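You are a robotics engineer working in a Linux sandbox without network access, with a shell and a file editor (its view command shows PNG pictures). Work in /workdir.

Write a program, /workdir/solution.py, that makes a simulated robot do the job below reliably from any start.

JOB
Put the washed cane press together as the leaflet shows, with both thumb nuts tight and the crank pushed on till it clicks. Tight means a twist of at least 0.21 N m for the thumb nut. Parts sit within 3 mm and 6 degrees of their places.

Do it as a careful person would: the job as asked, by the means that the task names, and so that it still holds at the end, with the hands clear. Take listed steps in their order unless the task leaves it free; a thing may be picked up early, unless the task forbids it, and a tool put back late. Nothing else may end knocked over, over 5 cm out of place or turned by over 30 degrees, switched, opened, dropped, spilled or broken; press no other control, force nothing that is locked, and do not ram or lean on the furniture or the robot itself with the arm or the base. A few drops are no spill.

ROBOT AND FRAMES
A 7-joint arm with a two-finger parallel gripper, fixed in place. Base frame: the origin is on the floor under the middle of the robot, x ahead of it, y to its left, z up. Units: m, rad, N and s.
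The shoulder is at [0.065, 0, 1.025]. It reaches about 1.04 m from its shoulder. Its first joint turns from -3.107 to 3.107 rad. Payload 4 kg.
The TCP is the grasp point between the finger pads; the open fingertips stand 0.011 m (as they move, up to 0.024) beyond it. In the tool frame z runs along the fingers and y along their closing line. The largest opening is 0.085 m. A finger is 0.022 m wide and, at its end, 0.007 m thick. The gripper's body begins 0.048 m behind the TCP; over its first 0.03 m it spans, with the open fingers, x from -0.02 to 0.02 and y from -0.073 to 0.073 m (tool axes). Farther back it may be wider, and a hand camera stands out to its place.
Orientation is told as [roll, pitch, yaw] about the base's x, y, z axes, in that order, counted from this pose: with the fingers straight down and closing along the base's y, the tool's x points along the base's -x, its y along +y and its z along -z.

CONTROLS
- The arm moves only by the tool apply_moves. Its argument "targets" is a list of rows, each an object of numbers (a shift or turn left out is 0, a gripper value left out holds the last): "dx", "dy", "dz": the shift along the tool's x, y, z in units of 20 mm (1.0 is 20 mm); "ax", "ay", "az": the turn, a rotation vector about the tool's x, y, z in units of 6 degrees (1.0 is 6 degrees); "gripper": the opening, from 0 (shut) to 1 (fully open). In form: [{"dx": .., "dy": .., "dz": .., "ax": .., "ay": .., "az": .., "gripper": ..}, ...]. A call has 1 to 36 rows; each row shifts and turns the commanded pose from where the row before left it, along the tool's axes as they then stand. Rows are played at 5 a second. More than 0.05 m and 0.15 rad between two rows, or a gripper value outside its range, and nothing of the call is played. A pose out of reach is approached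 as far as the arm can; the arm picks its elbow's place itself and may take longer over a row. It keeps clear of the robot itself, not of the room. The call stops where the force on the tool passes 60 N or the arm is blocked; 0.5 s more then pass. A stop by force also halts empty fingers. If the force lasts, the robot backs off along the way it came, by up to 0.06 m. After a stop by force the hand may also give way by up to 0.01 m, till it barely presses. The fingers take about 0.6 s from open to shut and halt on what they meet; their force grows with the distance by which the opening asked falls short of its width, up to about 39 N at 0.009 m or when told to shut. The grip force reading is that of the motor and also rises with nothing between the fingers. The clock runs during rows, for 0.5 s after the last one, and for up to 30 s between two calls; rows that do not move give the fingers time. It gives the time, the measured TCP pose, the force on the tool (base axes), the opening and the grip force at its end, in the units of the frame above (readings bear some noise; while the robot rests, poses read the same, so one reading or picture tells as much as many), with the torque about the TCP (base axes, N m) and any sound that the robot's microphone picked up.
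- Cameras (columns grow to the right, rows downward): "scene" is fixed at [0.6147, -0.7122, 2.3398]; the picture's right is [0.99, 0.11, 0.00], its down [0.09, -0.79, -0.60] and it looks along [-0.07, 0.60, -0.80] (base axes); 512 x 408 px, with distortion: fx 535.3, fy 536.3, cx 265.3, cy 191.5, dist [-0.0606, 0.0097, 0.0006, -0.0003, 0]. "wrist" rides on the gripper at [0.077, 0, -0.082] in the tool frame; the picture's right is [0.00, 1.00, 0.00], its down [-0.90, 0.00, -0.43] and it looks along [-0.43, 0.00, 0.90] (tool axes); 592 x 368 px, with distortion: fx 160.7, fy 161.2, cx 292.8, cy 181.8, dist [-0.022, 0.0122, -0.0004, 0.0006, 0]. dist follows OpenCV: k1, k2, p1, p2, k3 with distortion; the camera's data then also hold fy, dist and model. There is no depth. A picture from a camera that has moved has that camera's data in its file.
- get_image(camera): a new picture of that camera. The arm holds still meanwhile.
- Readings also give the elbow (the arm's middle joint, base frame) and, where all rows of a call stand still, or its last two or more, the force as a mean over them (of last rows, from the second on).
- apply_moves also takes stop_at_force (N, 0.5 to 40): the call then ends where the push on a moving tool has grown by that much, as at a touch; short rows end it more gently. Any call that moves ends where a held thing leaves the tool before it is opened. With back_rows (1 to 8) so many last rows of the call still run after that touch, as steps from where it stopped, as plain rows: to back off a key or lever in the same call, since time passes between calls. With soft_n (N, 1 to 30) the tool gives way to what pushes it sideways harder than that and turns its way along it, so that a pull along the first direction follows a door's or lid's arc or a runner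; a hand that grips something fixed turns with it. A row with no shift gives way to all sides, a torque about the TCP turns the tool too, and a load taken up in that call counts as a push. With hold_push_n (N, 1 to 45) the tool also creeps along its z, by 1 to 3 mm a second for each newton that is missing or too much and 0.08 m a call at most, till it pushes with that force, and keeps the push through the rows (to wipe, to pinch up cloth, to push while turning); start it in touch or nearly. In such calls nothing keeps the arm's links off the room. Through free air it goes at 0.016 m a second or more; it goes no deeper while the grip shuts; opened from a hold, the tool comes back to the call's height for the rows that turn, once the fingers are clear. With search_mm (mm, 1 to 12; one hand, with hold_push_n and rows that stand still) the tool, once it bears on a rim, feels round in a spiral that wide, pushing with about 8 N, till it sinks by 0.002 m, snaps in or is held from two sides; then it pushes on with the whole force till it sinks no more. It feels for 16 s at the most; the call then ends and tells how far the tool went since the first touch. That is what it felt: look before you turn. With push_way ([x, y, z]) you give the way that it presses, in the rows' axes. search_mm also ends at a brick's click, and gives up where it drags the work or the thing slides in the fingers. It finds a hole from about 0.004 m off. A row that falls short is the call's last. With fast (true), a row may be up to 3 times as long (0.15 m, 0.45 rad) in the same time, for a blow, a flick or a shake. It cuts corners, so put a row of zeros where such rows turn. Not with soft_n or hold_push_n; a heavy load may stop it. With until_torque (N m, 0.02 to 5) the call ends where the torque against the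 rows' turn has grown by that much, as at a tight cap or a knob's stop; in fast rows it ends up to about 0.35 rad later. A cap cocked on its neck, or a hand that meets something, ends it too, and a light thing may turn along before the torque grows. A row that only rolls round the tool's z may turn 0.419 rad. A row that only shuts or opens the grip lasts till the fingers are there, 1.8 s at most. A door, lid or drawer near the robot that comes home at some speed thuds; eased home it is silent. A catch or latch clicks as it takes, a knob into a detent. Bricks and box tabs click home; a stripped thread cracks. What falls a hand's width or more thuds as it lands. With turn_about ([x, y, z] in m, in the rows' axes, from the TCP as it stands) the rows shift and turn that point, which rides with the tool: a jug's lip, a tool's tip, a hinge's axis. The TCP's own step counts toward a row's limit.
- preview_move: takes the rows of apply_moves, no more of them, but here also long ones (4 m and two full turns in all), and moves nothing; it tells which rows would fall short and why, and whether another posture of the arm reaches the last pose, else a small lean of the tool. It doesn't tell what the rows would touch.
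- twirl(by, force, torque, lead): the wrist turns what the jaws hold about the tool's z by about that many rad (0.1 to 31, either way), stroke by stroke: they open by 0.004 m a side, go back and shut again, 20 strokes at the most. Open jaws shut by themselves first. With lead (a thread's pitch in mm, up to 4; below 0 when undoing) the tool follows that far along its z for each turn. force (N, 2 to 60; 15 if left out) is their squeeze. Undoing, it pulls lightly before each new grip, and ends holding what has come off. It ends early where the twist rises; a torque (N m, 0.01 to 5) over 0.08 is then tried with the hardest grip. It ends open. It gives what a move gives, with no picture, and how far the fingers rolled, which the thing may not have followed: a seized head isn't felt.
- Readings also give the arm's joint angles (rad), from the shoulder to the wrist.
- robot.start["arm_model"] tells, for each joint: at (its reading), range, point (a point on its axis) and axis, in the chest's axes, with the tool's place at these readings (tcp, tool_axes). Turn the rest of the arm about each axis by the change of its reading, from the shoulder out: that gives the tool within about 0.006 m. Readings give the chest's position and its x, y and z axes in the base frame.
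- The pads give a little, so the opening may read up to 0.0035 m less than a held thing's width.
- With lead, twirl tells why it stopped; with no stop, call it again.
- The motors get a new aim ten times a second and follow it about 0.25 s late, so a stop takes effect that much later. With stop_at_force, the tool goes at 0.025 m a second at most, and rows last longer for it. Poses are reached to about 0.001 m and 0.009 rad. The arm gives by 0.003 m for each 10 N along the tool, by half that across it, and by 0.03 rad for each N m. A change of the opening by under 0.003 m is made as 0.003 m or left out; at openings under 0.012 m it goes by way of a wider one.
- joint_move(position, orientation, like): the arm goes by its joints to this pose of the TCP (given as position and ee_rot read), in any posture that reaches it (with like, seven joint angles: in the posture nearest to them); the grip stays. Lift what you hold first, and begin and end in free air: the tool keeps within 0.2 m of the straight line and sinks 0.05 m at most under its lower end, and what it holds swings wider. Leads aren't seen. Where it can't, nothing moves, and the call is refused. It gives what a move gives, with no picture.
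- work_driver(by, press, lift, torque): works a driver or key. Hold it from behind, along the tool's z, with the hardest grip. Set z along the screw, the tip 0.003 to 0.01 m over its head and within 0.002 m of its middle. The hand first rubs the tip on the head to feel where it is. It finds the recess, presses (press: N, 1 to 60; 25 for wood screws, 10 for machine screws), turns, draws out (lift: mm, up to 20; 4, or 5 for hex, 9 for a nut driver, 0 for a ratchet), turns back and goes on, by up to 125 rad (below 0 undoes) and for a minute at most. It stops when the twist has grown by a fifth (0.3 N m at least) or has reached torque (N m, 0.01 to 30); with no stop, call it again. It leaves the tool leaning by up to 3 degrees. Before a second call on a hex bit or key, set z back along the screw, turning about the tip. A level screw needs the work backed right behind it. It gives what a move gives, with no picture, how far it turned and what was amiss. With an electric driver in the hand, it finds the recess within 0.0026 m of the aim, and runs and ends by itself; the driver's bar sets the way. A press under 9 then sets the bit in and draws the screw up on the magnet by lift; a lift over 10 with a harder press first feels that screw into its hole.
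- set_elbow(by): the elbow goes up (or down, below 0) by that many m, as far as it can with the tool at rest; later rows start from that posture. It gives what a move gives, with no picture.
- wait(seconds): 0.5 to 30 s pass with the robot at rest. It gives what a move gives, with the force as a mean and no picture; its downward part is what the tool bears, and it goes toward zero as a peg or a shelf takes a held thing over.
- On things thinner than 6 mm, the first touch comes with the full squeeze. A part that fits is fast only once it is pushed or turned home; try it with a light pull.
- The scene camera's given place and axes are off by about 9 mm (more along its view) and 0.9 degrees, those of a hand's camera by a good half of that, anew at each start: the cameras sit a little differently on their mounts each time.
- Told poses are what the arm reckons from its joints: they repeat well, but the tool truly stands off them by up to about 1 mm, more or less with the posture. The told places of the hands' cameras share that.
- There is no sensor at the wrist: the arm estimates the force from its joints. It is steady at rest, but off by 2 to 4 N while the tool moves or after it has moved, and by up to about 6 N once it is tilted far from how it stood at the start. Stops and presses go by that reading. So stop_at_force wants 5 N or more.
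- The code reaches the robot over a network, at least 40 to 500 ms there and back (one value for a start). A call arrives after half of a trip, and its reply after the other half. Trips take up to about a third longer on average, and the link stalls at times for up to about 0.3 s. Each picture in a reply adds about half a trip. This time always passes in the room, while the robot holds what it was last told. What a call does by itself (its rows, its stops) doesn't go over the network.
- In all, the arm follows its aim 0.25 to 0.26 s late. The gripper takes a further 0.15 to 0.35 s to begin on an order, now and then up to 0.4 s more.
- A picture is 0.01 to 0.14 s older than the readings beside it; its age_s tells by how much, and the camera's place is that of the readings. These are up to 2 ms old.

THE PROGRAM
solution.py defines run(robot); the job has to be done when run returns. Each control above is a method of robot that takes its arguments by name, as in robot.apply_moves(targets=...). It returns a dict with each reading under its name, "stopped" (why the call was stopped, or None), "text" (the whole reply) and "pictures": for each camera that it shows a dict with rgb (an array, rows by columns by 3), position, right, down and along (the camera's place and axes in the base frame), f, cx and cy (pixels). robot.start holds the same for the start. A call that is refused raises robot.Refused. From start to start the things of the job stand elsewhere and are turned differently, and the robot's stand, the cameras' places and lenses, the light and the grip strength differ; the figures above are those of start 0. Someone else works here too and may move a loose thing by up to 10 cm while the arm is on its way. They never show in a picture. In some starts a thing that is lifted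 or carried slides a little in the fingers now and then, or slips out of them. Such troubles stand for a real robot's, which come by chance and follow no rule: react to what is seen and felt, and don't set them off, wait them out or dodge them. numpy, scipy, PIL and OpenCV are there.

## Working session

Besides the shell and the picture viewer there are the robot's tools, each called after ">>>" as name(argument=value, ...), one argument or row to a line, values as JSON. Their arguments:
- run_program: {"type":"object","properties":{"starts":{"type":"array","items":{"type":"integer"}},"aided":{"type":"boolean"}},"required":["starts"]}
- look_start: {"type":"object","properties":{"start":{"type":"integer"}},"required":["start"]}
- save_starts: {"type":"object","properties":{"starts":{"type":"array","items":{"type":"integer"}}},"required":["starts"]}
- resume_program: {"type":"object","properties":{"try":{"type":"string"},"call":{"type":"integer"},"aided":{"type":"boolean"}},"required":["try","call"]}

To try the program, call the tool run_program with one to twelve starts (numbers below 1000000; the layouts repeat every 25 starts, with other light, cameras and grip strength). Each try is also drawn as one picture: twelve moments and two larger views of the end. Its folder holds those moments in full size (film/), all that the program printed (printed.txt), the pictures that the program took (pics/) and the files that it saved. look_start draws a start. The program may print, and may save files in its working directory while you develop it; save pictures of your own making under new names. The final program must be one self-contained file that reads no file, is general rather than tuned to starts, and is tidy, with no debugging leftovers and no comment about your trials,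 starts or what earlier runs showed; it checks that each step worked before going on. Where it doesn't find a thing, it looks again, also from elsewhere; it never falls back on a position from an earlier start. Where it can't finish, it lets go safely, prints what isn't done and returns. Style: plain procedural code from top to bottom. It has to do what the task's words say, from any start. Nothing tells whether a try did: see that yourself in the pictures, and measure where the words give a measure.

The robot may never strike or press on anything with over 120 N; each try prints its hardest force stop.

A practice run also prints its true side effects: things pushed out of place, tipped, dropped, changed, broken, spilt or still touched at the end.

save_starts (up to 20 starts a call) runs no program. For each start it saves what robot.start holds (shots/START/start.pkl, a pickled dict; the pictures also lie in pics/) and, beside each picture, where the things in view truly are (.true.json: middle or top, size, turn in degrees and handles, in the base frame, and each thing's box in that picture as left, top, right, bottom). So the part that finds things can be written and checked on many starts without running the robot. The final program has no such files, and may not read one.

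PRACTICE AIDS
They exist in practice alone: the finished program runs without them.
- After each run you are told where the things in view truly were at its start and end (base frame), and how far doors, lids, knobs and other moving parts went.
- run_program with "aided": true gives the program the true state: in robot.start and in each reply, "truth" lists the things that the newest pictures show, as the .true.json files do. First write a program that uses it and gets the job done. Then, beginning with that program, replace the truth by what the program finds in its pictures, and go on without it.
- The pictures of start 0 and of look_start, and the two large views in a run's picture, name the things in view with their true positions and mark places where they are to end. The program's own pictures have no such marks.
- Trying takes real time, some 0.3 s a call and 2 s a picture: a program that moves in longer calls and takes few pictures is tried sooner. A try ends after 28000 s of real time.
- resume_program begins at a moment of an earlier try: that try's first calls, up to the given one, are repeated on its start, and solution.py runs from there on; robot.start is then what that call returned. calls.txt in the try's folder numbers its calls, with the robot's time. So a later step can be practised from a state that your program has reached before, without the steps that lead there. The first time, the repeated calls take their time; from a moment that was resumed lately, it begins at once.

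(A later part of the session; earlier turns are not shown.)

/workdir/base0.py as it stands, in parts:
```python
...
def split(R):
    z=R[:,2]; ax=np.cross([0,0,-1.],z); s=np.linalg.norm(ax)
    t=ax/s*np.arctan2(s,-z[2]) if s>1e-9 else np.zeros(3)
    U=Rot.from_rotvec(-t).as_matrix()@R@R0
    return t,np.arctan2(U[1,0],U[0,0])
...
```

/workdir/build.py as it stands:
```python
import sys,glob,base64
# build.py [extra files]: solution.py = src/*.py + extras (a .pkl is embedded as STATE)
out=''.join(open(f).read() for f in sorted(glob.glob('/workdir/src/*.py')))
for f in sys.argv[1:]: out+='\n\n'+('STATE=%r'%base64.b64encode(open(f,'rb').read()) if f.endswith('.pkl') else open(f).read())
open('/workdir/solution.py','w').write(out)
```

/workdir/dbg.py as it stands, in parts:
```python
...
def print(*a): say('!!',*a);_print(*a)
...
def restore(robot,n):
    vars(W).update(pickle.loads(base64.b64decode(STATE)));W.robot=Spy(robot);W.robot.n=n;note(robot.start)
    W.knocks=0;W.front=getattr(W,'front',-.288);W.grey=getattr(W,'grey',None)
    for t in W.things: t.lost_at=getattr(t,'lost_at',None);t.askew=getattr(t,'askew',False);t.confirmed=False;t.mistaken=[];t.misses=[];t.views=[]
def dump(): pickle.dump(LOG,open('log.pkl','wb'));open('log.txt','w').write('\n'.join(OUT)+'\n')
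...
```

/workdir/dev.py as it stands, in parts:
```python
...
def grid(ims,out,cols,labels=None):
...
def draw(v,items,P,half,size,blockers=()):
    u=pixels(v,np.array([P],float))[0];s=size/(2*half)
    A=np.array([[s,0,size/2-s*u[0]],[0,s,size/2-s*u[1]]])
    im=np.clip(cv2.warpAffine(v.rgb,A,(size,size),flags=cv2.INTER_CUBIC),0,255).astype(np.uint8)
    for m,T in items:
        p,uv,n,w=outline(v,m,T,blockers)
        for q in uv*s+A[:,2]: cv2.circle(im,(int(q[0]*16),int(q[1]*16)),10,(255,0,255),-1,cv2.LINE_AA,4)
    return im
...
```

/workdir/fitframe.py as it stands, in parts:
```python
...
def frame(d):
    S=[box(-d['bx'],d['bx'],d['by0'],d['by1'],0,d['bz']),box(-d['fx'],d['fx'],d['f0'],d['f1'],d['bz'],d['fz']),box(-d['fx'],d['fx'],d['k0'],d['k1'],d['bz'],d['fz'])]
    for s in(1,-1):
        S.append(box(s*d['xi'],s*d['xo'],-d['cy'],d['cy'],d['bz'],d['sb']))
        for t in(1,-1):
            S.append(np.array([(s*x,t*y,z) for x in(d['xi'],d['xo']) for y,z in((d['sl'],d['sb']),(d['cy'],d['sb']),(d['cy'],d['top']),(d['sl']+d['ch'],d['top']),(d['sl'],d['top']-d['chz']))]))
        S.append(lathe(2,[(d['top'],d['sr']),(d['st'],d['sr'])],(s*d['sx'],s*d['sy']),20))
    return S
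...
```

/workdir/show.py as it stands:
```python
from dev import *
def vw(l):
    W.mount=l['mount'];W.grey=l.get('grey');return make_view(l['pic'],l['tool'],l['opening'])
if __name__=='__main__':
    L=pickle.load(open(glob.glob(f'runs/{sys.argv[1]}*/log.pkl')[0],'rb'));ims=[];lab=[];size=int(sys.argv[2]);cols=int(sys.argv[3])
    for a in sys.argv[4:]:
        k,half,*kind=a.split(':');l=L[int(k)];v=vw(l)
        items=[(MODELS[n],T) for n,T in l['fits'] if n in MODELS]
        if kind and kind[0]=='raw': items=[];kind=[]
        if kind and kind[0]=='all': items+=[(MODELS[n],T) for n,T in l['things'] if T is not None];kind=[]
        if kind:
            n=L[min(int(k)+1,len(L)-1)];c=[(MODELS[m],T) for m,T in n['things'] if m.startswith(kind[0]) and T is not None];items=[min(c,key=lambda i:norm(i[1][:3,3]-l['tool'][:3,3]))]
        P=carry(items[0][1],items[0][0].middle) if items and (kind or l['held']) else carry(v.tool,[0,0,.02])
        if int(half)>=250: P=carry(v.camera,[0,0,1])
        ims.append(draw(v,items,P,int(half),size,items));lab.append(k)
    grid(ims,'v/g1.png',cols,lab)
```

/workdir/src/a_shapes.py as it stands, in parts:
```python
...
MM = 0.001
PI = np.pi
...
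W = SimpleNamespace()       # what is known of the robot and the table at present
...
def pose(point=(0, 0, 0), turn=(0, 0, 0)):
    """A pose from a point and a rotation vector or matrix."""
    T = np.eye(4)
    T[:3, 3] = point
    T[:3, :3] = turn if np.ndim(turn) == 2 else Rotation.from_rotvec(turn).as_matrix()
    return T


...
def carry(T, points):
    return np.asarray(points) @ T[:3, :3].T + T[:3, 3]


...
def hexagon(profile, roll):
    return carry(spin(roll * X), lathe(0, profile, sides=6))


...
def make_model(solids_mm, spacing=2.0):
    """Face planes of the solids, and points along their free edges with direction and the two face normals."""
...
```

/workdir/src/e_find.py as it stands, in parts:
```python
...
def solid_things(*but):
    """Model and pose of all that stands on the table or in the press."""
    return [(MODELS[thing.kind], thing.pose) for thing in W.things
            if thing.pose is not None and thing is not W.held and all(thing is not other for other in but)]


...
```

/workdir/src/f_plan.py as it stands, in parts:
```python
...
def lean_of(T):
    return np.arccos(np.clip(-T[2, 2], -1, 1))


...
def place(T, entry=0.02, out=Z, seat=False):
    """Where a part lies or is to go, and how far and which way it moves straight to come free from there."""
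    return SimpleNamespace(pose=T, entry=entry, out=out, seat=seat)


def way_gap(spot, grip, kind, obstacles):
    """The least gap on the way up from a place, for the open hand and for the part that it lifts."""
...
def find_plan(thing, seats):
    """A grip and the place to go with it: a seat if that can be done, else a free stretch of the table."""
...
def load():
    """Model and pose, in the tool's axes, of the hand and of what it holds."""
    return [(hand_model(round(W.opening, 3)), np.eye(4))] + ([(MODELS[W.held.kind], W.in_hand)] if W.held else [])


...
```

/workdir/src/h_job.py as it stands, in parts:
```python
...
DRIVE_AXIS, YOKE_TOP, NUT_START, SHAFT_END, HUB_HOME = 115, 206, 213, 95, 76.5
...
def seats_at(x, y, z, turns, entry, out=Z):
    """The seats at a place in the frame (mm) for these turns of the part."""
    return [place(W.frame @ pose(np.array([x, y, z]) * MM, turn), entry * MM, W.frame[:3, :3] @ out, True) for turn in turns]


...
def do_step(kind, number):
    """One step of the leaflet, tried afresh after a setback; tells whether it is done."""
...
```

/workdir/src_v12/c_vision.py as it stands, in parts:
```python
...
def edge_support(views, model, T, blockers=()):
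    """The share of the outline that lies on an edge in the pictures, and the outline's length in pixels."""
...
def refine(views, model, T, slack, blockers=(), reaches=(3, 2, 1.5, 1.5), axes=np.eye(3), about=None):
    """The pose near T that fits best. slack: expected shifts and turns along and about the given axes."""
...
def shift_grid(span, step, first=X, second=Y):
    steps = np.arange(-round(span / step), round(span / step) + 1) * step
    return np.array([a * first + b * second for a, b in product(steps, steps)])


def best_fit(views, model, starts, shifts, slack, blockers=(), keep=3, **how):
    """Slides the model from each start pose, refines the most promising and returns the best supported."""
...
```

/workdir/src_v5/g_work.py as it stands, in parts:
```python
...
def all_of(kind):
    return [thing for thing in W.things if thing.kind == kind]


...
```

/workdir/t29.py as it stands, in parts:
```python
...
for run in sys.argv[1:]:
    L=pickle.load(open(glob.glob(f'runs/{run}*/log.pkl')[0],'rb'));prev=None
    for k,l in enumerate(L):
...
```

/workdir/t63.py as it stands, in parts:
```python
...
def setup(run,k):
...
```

```bash
cd /workdir && cat > t102.py <<'E'
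from show import *
def shaft(L,ks,ims,lab):
    W.frame=L[ks[0]]['frame']
    model = make_model([hexagon([(76, 7.6), (91, 7.6), (95, 4.95)], 0)], 1)
    views=[vw(L[k]) for k in ks]
    rolls = np.radians(np.arange(-30, 30, 2))
    fits = [refine(views, model, W.frame @ pose(DRIVE_AXIS * MM * Z, roll * X), [0.001, 0.0007, 0.0005, 0, 0, 0],reaches=(2, 1.5, 1.5), axes=W.frame[:3, :3]) for roll in rolls]
    support = np.array([edge_support(views, model, T)[0] for T in fits])
    r=np.angle(np.exp(6j * rolls) @ (support - support.min()) ** 4) / 6
    T=fits[np.abs(rolls-r).argmin()]
    print(round(np.degrees(r),1),((inv(W.frame)@T)[:3,3]*1e3).round(1),(support*100).round().astype(int).tolist())
    P=carry(W.frame,[.088,0,.115])
    ims+= [draw(views[0],[],P,16,210),draw(views[1],[],P,20,210),draw(views[1],[(model,T)],P,20,210)];lab+=['%.1f'%np.degrees(r),'','']
if __name__=='__main__':
    ims=[];lab=[]
    for run,ks in(('063',(85,86)),('064',(0,1)),('063',(96,97)),('066',(1,2)),('066',(15,16)),('066',(30,31)),('066',(50,51))):
        shaft(pickle.load(open(glob.glob(f'runs/{run}*/log.pkl')[0],'rb')),ks,ims,lab)
    grid(ims,'v/g1.png',6,lab)
E
python t102.py; grep -n "def hexagon" -A6 src/a_shapes.py
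```

```text
11.0 [-1.00e-01  9.00e-01  1.15e+02] [25, 25, 24, 24, 23, 23, 22, 19, 20, 19, 25, 27, 29, 31, 31, 33, 34, 35, 37, 39, 41, 44, 46, 39, 29, 24, 25, 25, 25, 26]
5.6 [  0.    0.6 115. ] [26, 25, 24, 23, 21, 21, 20, 20, 20, 21, 25, 29, 30, 31, 32, 34, 35, 35, 36, 37, 36, 35, 30, 26, 25, 26, 25, 26, 25, 26]
15.7 [ -0.5   0.9 115.2] [29, 28, 26, 26, 26, 26, 25, 24, 23, 22, 22, 21, 23, 25, 30, 32, 33, 35, 36, 37, 38, 40, 43, 45, 48, 46, 27, 27, 28, 28]
-9.0 [ -0.2   0.7 115.2] [22, 21, 21, 25, 28, 29, 31, 32, 33, 34, 34, 35, 34, 35, 32, 22, 23, 24, 25, 26, 25, 25, 25, 26, 25, 24, 24, 22, 21, 21]
-8.2 [-1.000e-01  5.000e-01  1.152e+02] [21, 22, 22, 23, 27, 28, 30, 32, 33, 34, 33, 34, 34, 35, 35, 28, 23, 22, 23, 23, 24, 24, 23, 24, 25, 24, 23, 23, 23, 23]
4.3 [ -0.4   1.  115.3] [29, 28, 27, 25, 25, 30, 33, 35, 37, 39, 41, 42, 43, 45, 47, 50, 52, 53, 54, 53, 52, 47, 42, 39, 35, 31, 32, 31, 32, 29]
4.8 [ -0.5   1.1 115.3] [30, 30, 29, 25, 25, 29, 33, 34, 36, 37, 39, 41, 43, 45, 49, 52, 54, 57, 58, 57, 54, 47, 42, 38, 36, 34, 32, 32, 31, 30]
67:def hexagon(profile, roll):
68-    return carry(spin(roll * X), lathe(0, profile, sides=6))
69-
70-
71-def tray(x, y, height, wall):
72-    return [box(-x, x, -y, y, 0, 3), box(-x, wall - x, -y, y, 3, height), box(x - wall, x, -y, y, 3, height),
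73-            box(wall - x, x - wall, -y, wall - y, 3, height), box(wall - x, x - wall, y - wall, y, 3, height)]
```

View /workdir/v/g1.png

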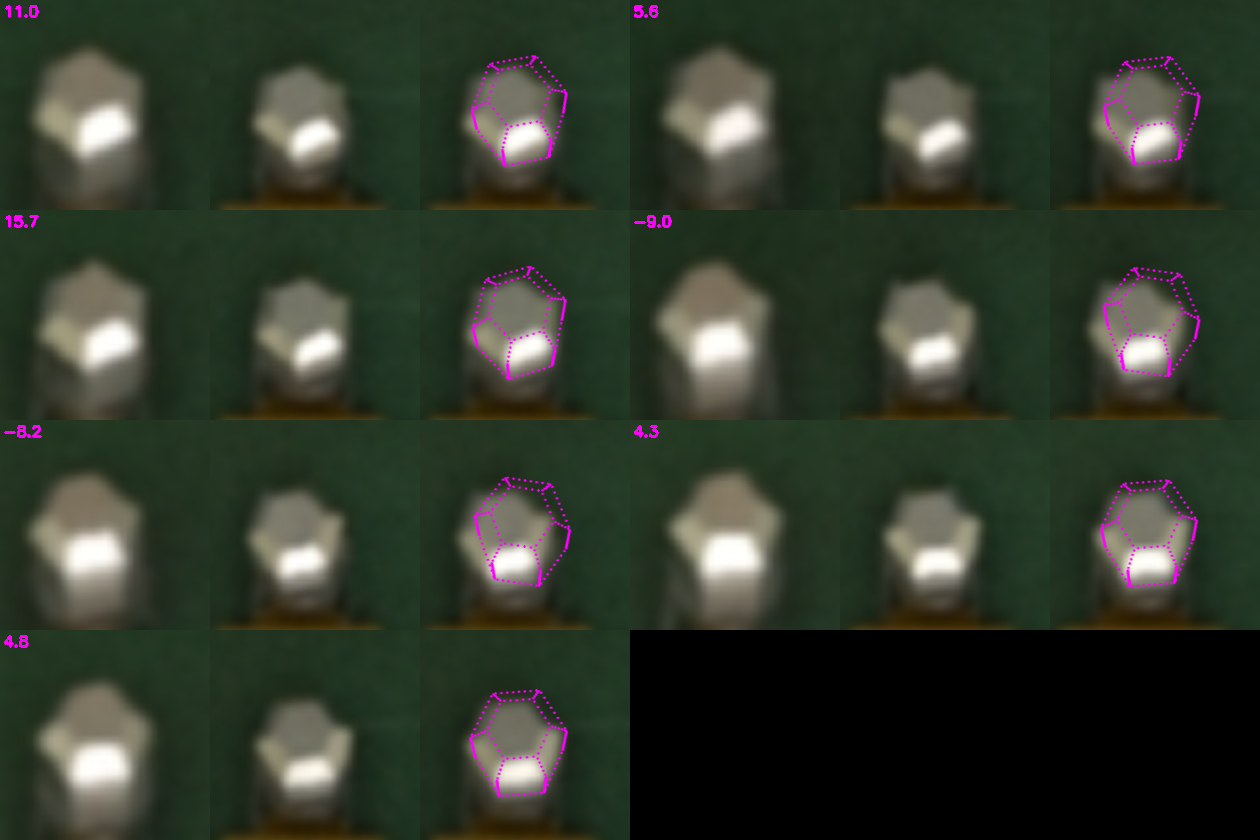

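```bash
cd /workdir && sed -n '/^def fit_edges/,$p' src/c_vision.py; cat > t103.py <<'E'
from show import *
import re
out=[]
for f in sorted(glob.glob('runs/0[3-6][0-9]_start*/log.pkl')):
    try: L=pickle.load(open(f,'rb'))
    except Exception as e: continue
    for k in range(len(L)-1):
        if L[k].get('frame') is None or L[k]['held']: continue
        p=carry(inv(L[k]['frame']),L[k]['tool'][:3,3])*1e3;q=carry(inv(L[k]['frame']),L[k+1]['tool'][:3,3])*1e3
        if norm(p-[125,0,125])<5 and norm(q-[115,0,115])<5:
            out.append((f.split('/')[1],k,[{a:l.get(a) for a in('pic','tool','opening','mount','grey','frame')} for l in L[k:k+2]]))
print(len(out),len({o[0] for o in out}));pickle.dump(out,open('shafts.pkl','wb'))
E
python t103.py; nproc
```

```text
def fit_edges(sights_at, slack, reaches):
    """Least squares of model edges on picture edges.

    sights_at(x) lists (view, camera pose, model, model pose, blockers) for the unknowns x, which start at zero
    and are expected to stay within about slack. Returns x.
    """
    x = np.zeros(len(slack))
    free = np.flatnonzero(slack)
    stiffness = 1 / np.square(np.asarray(slack)[free])
    for reach in reaches:
        marks = []
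        for view, camera, model, T, blockers in sights_at(x):
            view.camera = camera
            points, spots, normals, weights = outline(view, model, T, blockers)
            offsets, clear = edges_near(view, spots, normals, reach) if len(points) else (weights, weights)
            marks.append((points, spots + normals * offsets[:, None], normals, weights * clear))

        def misses(at):
            return np.concatenate([((pixels(view, carry(T, points), camera) - spots) * normals).sum(1)
                                   for (view, camera, _, T, _), (points, spots, normals, _) in zip(sights_at(at), marks)])

        miss = misses(x)
        slopes = np.column_stack([(misses(x + 1e-5 * np.eye(len(x))[k]) - miss) / 1e-5 for k in free])
        weights = np.concatenate([mark[3] for mark in marks]) / 4
        step = np.zeros(len(free))
        for _ in range(5):
            trust = slopes.T * (weights / (1 + ((miss + slopes @ step) / (0.25 * reach)) ** 2))
            step = -np.linalg.solve(trust @ slopes + np.diag(stiffness), trust @ miss + stiffness * x[free])
        x[free] += step
    return x


def edge_support(views, model, T, blockers=()):
    """The share of the outline that lies on an edge in the pictures, and the outline's length in pixels."""
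    found = total = 0
    for view in views:
        points, spots, normals, weights = outline(view, model, T, blockers)
        if len(points):
            offsets, clear = edges_near(view, spots, normals, 2.5)
            found += (weights * clear * np.exp(-offsets ** 2)).sum()
            total += weights.sum()
    return found / max(total, 20), total


def refine(views, model, T, slack, blockers=(), reaches=(3, 2, 1.5, 1.5), axes=np.eye(3), about=None):
    """The pose near T that fits best. slack: expected shifts and turns along and about the given axes."""
    about = carry(T, model.middle) if about is None else about

    def moved(x):
        return nudged(T, np.concatenate([axes @ x[:3], axes @ x[3:]]), about)

    def sights_at(x):
        at = moved(x)
        return [(view, view.camera, model, at, blockers) for view in views]

    return moved(fit_edges(sights_at, slack, reaches))


def edge_field(contrast, blur):
    """Edge directions as doubled angles, so that both sides of a line count alike and clutter cancels."""
    smooth = cv2.GaussianBlur(contrast, (0, 0), blur)
    gx, gy = (cv2.Sobel(smooth, cv2.CV_32F, *order) * blur / 4 for order in ((1, 0), (0, 1)))
    xx, yy, xy = (gx * gx).sum(2), (gy * gy).sum(2), (gx * gy).sum(2)
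    return np.dstack([xx - yy, 2 * xy]) / (xx + yy + 60)[..., None]


def slide(views, model, T, shifts, blockers=()):
    """How well the outline would lie on edges after each of these small shifts."""
    score, total = np.zeros(len(shifts)), 0
    for view in views:
        points, _, normals, weights = outline(view, model, T, blockers)
        if len(points):
            if view.field is None:
                view.field = edge_field(view.contrast, 0.7)
            some = slice(None, None, 1 + len(points) // 120)
            doubled = np.column_stack([normals[:, 0] ** 2 - normals[:, 1] ** 2, 2 * normals[:, 0] * normals[:, 1]])
            field = sample(view.field, pixels(view, carry(T, points[some]) + shifts[:, None]))
            score += (field * doubled[some]).sum(2) @ weights[some] * weights.sum() / weights[some].sum()
            total += weights.sum()
    return score / max(total, 20)


def shift_grid(span, step, first=X, second=Y):
    steps = np.arange(-round(span / step), round(span / step) + 1) * step
    return np.array([a * first + b * second for a, b in product(steps, steps)])


def best_fit(views, model, starts, shifts, slack, blockers=(), keep=3, **how):
    """Slides the model from each start pose, refines the most promising and returns the best supported."""
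    tried = []
    for T in starts:
        score = slide(views, model, T, shifts, blockers)
        tried.append((score.max(), pose(shifts[score.argmax()]) @ T))
    tried.sort(key=lambda pair: -pair[0])
    fits = [refine(views, model, T, slack, blockers, **how) for _, T in tried[:keep]]
    return max(fits, key=lambda T: edge_support(views, model, T, blockers)[0])
124 93
2
```

```bash
cd /workdir && cat > t104.py <<'E'
from show import *
S=pickle.load(open('shafts.pkl','rb'))
model = make_model([hexagon([(76, 7.6), (91, 7.6), (95, 4.95)], 0)], 1)
rolls = np.radians(np.arange(-30, 30, 2))
def est(support): return np.angle(np.exp(6j * rolls) @ (support - support.min()) ** 4) / 6
def old(views):
    fits = [refine(views, model, W.frame @ pose(DRIVE_AXIS * MM * Z, roll * X), [0.001, 0.0007, 0.0005, 0, 0, 0],reaches=(2, 1.5, 1.5), axes=W.frame[:3, :3]) for roll in rolls]
    return fits
def new(views):
    shifts=shift_grid(0.002,0.00025,W.frame[:3,0],W.frame[:3,1])
    return [best_fit(views, model, [W.frame @ pose(DRIVE_AXIS * MM * Z, roll * X)],shifts, [0.001, 0.0007, 0.0005, 0, 0, 0],reaches=(1.5, 1.5, 1.5), axes=W.frame[:3, :3]) for roll in rolls]
if __name__=='__main__':
    R=[]
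    for run,k,ls in S:
        W.frame=ls[0]['frame'];views=[vw(l) for l in ls];row=[]
        for f in(old,new):
            fits=f(views);s=np.array([edge_support(views, model, T)[0] for T in fits]);r=est(s);T=fits[s.argmax()]
            row.append((np.degrees(r),s.max(),s.max()-s.min(),(inv(W.frame)@T)[:3,3]*1e3-[0,0,115],fits[np.abs(rolls-r).argmin()]))
        R.append(row);d=(row[1][0]-row[0][0]+30)%60-30
        if abs(d)>2.5: print(len(R)-1,run,k,'d %.1f'%d,*['| %.1f %.2f %.2f %s'%(a,b,c,e.round(1)) for a,b,c,e,_ in row],flush=True)
    pickle.dump(R,open('shaftfits.pkl','wb'))
    print(np.mean([r[0][1] for r in R]),np.mean([r[1][1] for r in R]),np.mean([r[1][3] for r in R],0),np.std([r[1][3] for r in R],0))
E
time python t104.py
```

```text
12 034_start129 75 d 5.9 | 16.2 0.46 0.23 [-0.2  1.1 -0. ] | 22.1 0.59 0.24 [-0.5  1.7  0. ]
99 063_start273 85 d 10.0 | 11.0 0.46 0.26 [-0.1  1.3  0.1] | 21.0 0.62 0.38 [-0.5  2.4  0.2]
100 063_start273 96 d 7.0 | 15.7 0.48 0.27 [-0.6  1.1  0.3] | 22.6 0.61 0.40 [-1.8  2.   0.1]
101 064_start273 0 d 15.8 | 5.6 0.37 0.17 [ 0.   0.7 -0. ] | 21.4 0.58 0.39 [-0.5  2.4  0.1]
102 064_start273 10 d 20.7 | -9.3 0.32 0.11 [-0.2  0.5  0.2] | 11.4 0.58 0.34 [-1.5  2.8  0.3]
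103 064_start273 47 d 15.5 | -5.8 0.38 0.16 [-0.2  1.1  0.2] | 9.6 0.61 0.37 [-1.3  2.6  0.2]
104 064_start273 84 d 21.2 | -10.3 0.34 0.13 [-0.2  0.4  0.2] | 10.9 0.58 0.34 [-0.9  2.9  0.2]
113 065_start273 18 d 14.0 | 13.6 0.33 0.13 [-0.3  0.6  0.2] | 27.7 0.57 0.31 [-2.1  2.2  0.1]
118 066_start273 1 d 19.0 | -9.0 0.35 0.14 [-0.2  1.   0.2] | 10.0 0.61 0.37 [-1.   2.9  0.3]
119 066_start273 15 d 19.4 | -8.2 0.35 0.13 [-0.2  0.8  0.2] | 11.2 0.59 0.32 [-1.   2.8  0.3]
120 066_start273 30 d 3.4 | 4.3 0.54 0.30 [-0.5  1.2  0.3] | 7.7 0.60 0.31 [-1.3  1.7  0.2]
122 066_start273 43 d 2.6 | 5.3 0.57 0.35 [-0.4  1.3  0.3] | 7.9 0.62 0.35 [-0.9  1.7  0.2]
0.5872114563532197 0.6071998932568501 [-0.15697115  0.44163103  0.07708682] [0.78772422 0.84270103 0.08873938]
real	1m59.271s
user	1m59.166s
sys	0m0.332s
```

```bash
cd /workdir && python - <<'E'
def sub(f,a,b):
    s=open(f).read();assert s.count(a)==1,(f,a,s.count(a));open(f,'w').write(s.replace(a,b))
sub('src/h_job.py','''    rolls = np.radians(np.arange(-30, 30, 2))
    fits = [refine(views, model, W.frame @ pose(DRIVE_AXIS * MM * Z, roll * X), [0.001, 0.0007, 0.0005, 0, 0, 0],
                   reaches=(2, 1.5, 1.5), axes=W.frame[:3, :3]) for roll in rolls]
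''','''    rolls, shifts = np.radians(np.arange(-30, 30, 2)), shift_grid(0.003, 0.0003, W.frame[:3, 0], W.frame[:3, 1])
    fits = [best_fit(views, model, [W.frame @ pose(DRIVE_AXIS * MM * Z, roll * X)], shifts, [0.001, 0.0007, 0.0005, 0, 0, 0],
                     reaches=(1.5, 1.5, 1.5), axes=W.frame[:3, :3]) for roll in rolls]
''')
E
cp src_v12/g_work.py src/g_work.py
cat > t105.py <<'E'
from t104 import *
R=pickle.load(open('shaftfits.pkl','rb'));ds=[];ims=[];lab=[];all_=[]
for i,(run,k,ls) in enumerate(S):
    W.frame=ls[0]['frame'];views=[vw(l) for l in ls]
    shifts=shift_grid(0.003,0.0003,W.frame[:3,0],W.frame[:3,1])
    fits=[best_fit(views, model, [W.frame @ pose(DRIVE_AXIS * MM * Z, roll * X)],shifts, [0.001, 0.0007, 0.0005, 0, 0, 0],reaches=(1.5, 1.5, 1.5), axes=W.frame[:3, :3]) for roll in rolls]
    s=np.array([edge_support(views, model, T)[0] for T in fits]);r=est(s)
    d=(np.degrees(r)-R[i][1][0]+30)%60-30;ds.append(d)
    all_.append((s.max()-s.min(),i,r,fits[np.abs(np.angle(np.exp(6j*(rolls-r)))).argmin()],s.max(),np.degrees(np.angle(np.exp(6j*(rolls[s.argmax()]-r))))/6))
    if abs(d)>1.5: print(i,run,round(d,1),s.max().round(2))
print(np.std(ds),np.sort([abs(a[5]) for a in all_])[-8:].round(1))
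for c,i,r,T,m,_ in sorted(all_,key=lambda a:a[0])[:12]:
    ls=S[i][2];W.frame=ls[0]['frame'];P=carry(W.frame,[.088,0,.115]);v=vw(ls[0])
    ims+=[draw(v,[],P,17,200),draw(v,[(model,T)],P,17,200)];lab+=['%s %.0f'%(S[i][0][9:],np.degrees(r)),'%.2f %.2f'%(c,m)]
grid(ims,'v/g1.png',6,lab)
E
python t105.py
cat > t106.py <<'E'
from t63 import *
V=setup('063_start273',86)
L=pickle.load(open('runs/063_start273/log.pkl','rb'));W.tool=L[86]['tool']
import dev
class R: pass
sp=pickle.load(open('shots/23/start.pkl','rb'));W.robot=R();W.robot.start=sp;W.reply=sp
crank=all_of('crank')[0]
for roll in range(-30,30,10):
    seats=seats_at(HUB_HOME, 0, DRIVE_AXIS, [(np.radians(roll) + k * PI / 3) * X for k in range(6)], SHAFT_END - HUB_HOME + 3, X)
    r=find_plan(crank,seats)
    print(roll,r[0].point*1e3,np.degrees(lean_of(crank.pose@r[0].pose)).round(),np.degrees(lean_of(r[1].pose@r[0].pose)).round(),r[1].seat,way_gap(r[1],r[0],'crank',solid_things(crank)),way_gap(place(crank.pose),r[0],'crank',solid_things(crank)))
E
python t106.py
```

```text
102 064_start273 1.5 0.6
0.2484441906972587 [2.1 2.1 2.8 2.9 3.  3.1 3.3 4. ]
-30 [3. 0. 0.] 30.0 41.0 True 0.0024806862916231364 0.003568842025849222
-20 [3. 0. 0.] 30.0 36.0 True 0.0035688420258491076 0.003568842025849222
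-10 [3. 0. 0.] 30.0 32.0 True 0.0035688420258492186 0.003568842025849222
0 [3. 0. 0.] 30.0 30.0 True 0.0035688420258492204 0.003568842025849222
10 [3. 0. 0.] 30.0 31.0 True 0.003568842025849333 0.003568842025849222
20 [3. 0. 0.] 30.0 36.0 True 0.003030055317449166 0.003568842025849222
```

View /workdir/v/g1.png

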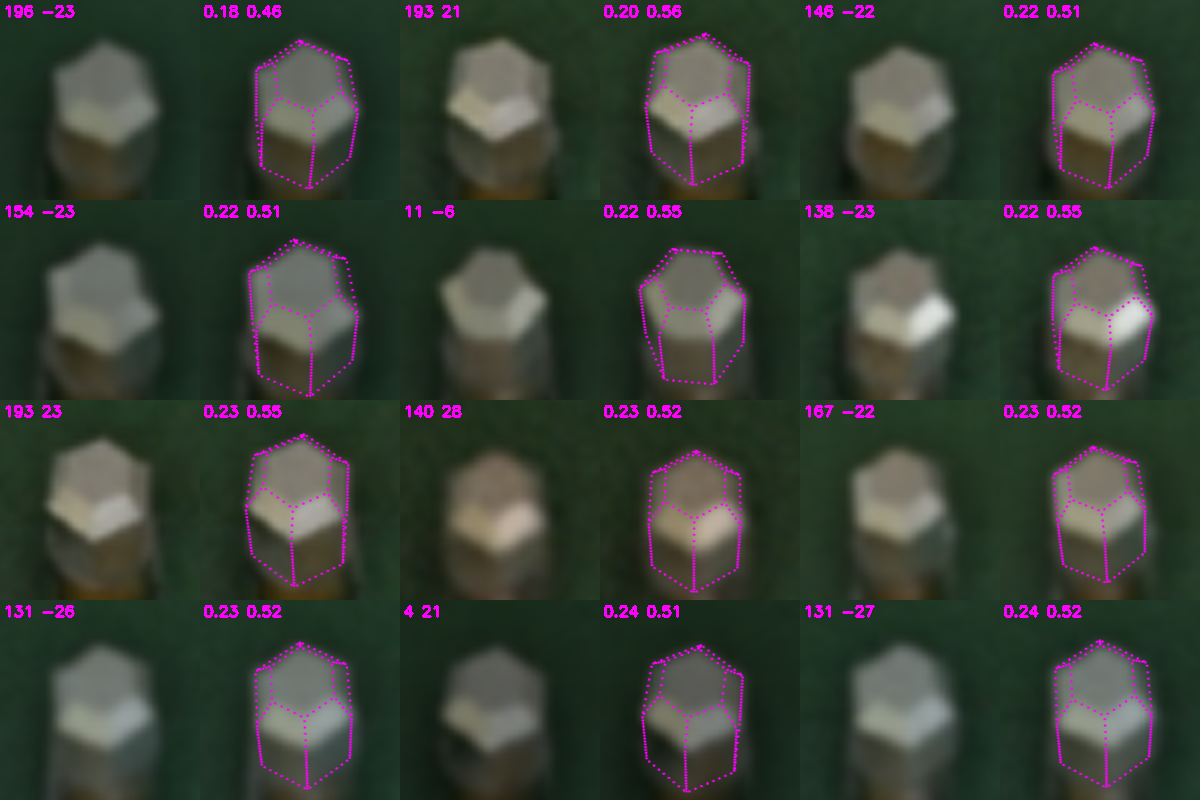

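```bash
cd /workdir && cat > ex25.py <<'E'
def run(robot):
    try:
        restore(robot,525)
        print(do_step('crank',0))
    finally: dump()
E
python build.py && python t45.py; python build.py runs/063_start273/state_525.pkl dbg.py ex25.py
```

```text
unused globals ['run']
attrs never read []
long lines []
1892 lines
```

>>> resume_program(
  try="063_start273",
  call=525,
)

```text
start 273: the program ran to its end; ended at 1237 s after 39 calls; force stops 0; side effects: none; picture: runs/067_start273/film.png
truly, at the start (base frame, m): juice pan middle [0.327, 0.36, 0.756], turned 107.0 degrees; pulp strainer middle [0.515, 0.326, 0.766], turned 165.0 degrees; drive roller middle [0.479, -0.041, 0.773], turned 47.0 degrees; bearing block middle [0.394, 0.015, 0.758], turned -28.0 degrees; bearing block middle [0.662, 0.239, 0.758], turned 1.0 degrees; pressure roller middle [0.574, -0.045, 0.773], turned -2.0 degrees; top yoke middle [0.355, 0.609, 0.767], turned -25.0 degrees; thumb nut middle [0.269, 0.144, 0.749], turned -136.0 degrees; thumb nut middle [0.494, 0.405, 0.749], turned -160.0 degrees; press crank middle [0.312, -0.081, 0.753], turned -14.0 degrees
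truly, at the end (base frame, m): juice pan middle [0.469, 0.201, 0.768], turned -90.0 degrees; pulp strainer middle [0.412, 0.2, 0.782], turned -90.0 degrees; drive roller middle [0.5, 0.187, 0.855], turned -180.0 degrees; bearing block middle [0.5, 0.255, 0.881], turned -90.0 degrees; bearing block middle [0.5, 0.145, 0.881], turned -90.0 degrees; pressure roller middle [0.5, 0.201, 0.908], turned 0.0 degrees; top yoke middle [0.5, 0.2, 0.945], turned -90.0 degrees; thumb nut middle [0.472, 0.255, 0.955], turned 175.0 degrees; thumb nut middle [0.528, 0.145, 0.955], turned 164.0 degrees; press crank middle [0.5, 0.075, 0.814], turned 2.0 degrees; roller cradle middle [0.526, -0.036, 0.749], turned -101.0 degrees; leaflet middle [0.742, -0.055, 0.873], turned -91.0 degrees
True
```

```bash
cd /workdir && cut -c1-260 runs/067_start273/log.txt
```

```text
== crank 525 t 1178.3
  shaft roll 22.3
  plan crank ([3.0, 0.0, 0.0], 'w 26/40', [0.0, 1.0, 0.0], 'lean 30/37', True, '[76.5, 0.0, 115.0][22.3, 0.0, 0.0]')
  close_in[2..3] True -
  held[4] #551 0.57 moved [0.6, 0.4, -0.3] [0.3, 0.2, 0.6] open 25.9 -
  bring #551..552 5.4s off 0.5 mm 0.3 deg dq 0.30
  held[5] #554 0.58 moved [-0.0, 0.3, -0.3] [0.2, 0.2, 0.2] open 25.9 -
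  seat[5] [-1.9, 2.3, -0.5][-0.0, 0.0, 0.0]
  held[6] #557 0.60 moved [-0.0, -0.0, -0.0] [-0.0, -0.1, 0.0] open 25.9 -
  seat[6] [-1.7, 2.3, -0.5][-0.0, 0.0, 0.0]
  #559 apply_moves {'hold_push_n': 8, 'search_mm': 4} stopped in row 3: it sank and bears again, or is held from two sides;  [0.2, -1.3, -1.1] {'the tool went since the first touch': [0.0004, 0.002, 0.0004], 'heard': 'snap'}
  #560 apply_moves {'hold_push_n': 1}  [0.3, -0.6, -0.4] {}
  crank[7] -0.7 mm 1.5 deg -
!! True
```

```bash
cd /workdir && python build.py && python t45.py && cp solution.py final_v13.py && rm -rf src_v13 && cp -r src src_v13 && diff final_v12.py final_v13.py
```

```text
unused globals ['run']
attrs never read []
long lines []
1892 lines
625c625
<     "crank": looks("brown", [2], (PI * X,)),
---
>     "crank": looks("brown", [2], (PI * X, (spin(-0.258 * X) @ spin(-PI / 2 * Y))[:3, :3])),
1053,1054c1053,1054
<     if thing.kind == "crank" and seats:       # it can only be pushed on straight when held by the hub
<         costs[np.ix_(ends, [grip.point[1] > 0 for grip in grips])] = np.inf
---
>     if thing.kind == "crank" and seats:       # it can only be pushed on straight when held by the hub, and not at its lip
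>         costs[np.ix_(ends, [grip.point[1] > 0 or grip.point[0] < 0.002 for grip in grips])] = np.inf
1635,1637c1635,1637
<     rolls = np.radians(np.arange(-30, 30, 2))
<     fits = [refine(views, model, W.frame @ pose(DRIVE_AXIS * MM * Z, roll * X), [0.001, 0.0007, 0.0005, 0, 0, 0],
<                    reaches=(2, 1.5, 1.5), axes=W.frame[:3, :3]) for roll in rolls]
---
>     rolls, shifts = np.radians(np.arange(-30, 30, 2)), shift_grid(0.003, 0.0003, W.frame[:3, 0], W.frame[:3, 1])
>     fits = [best_fit(views, model, [W.frame @ pose(DRIVE_AXIS * MM * Z, roll * X)], shifts, [0.001, 0.0007, 0.0005, 0, 0, 0],
>                      reaches=(1.5, 1.5, 1.5), axes=W.frame[:3, :3]) for roll in rolls]
1668a1669,1675
> def is_on_shaft(target):
>     """Whether a fresh picture shows the held crank's hub square on the shaft, and far enough on to stay there."""
>     see_held(look())
>     off = inv(target) @ W.tool @ W.in_hand
>     return off[0, 3] < 0.011 and norm(off[1:3, 3]) < 0.004 and off[0, 0] > np.cos(0.1)
> 
> 
1676c1683
<         if W.clicked or short_of(target, goal.out) < 0.011:
---
>         if W.clicked or is_on_shaft(target):
```

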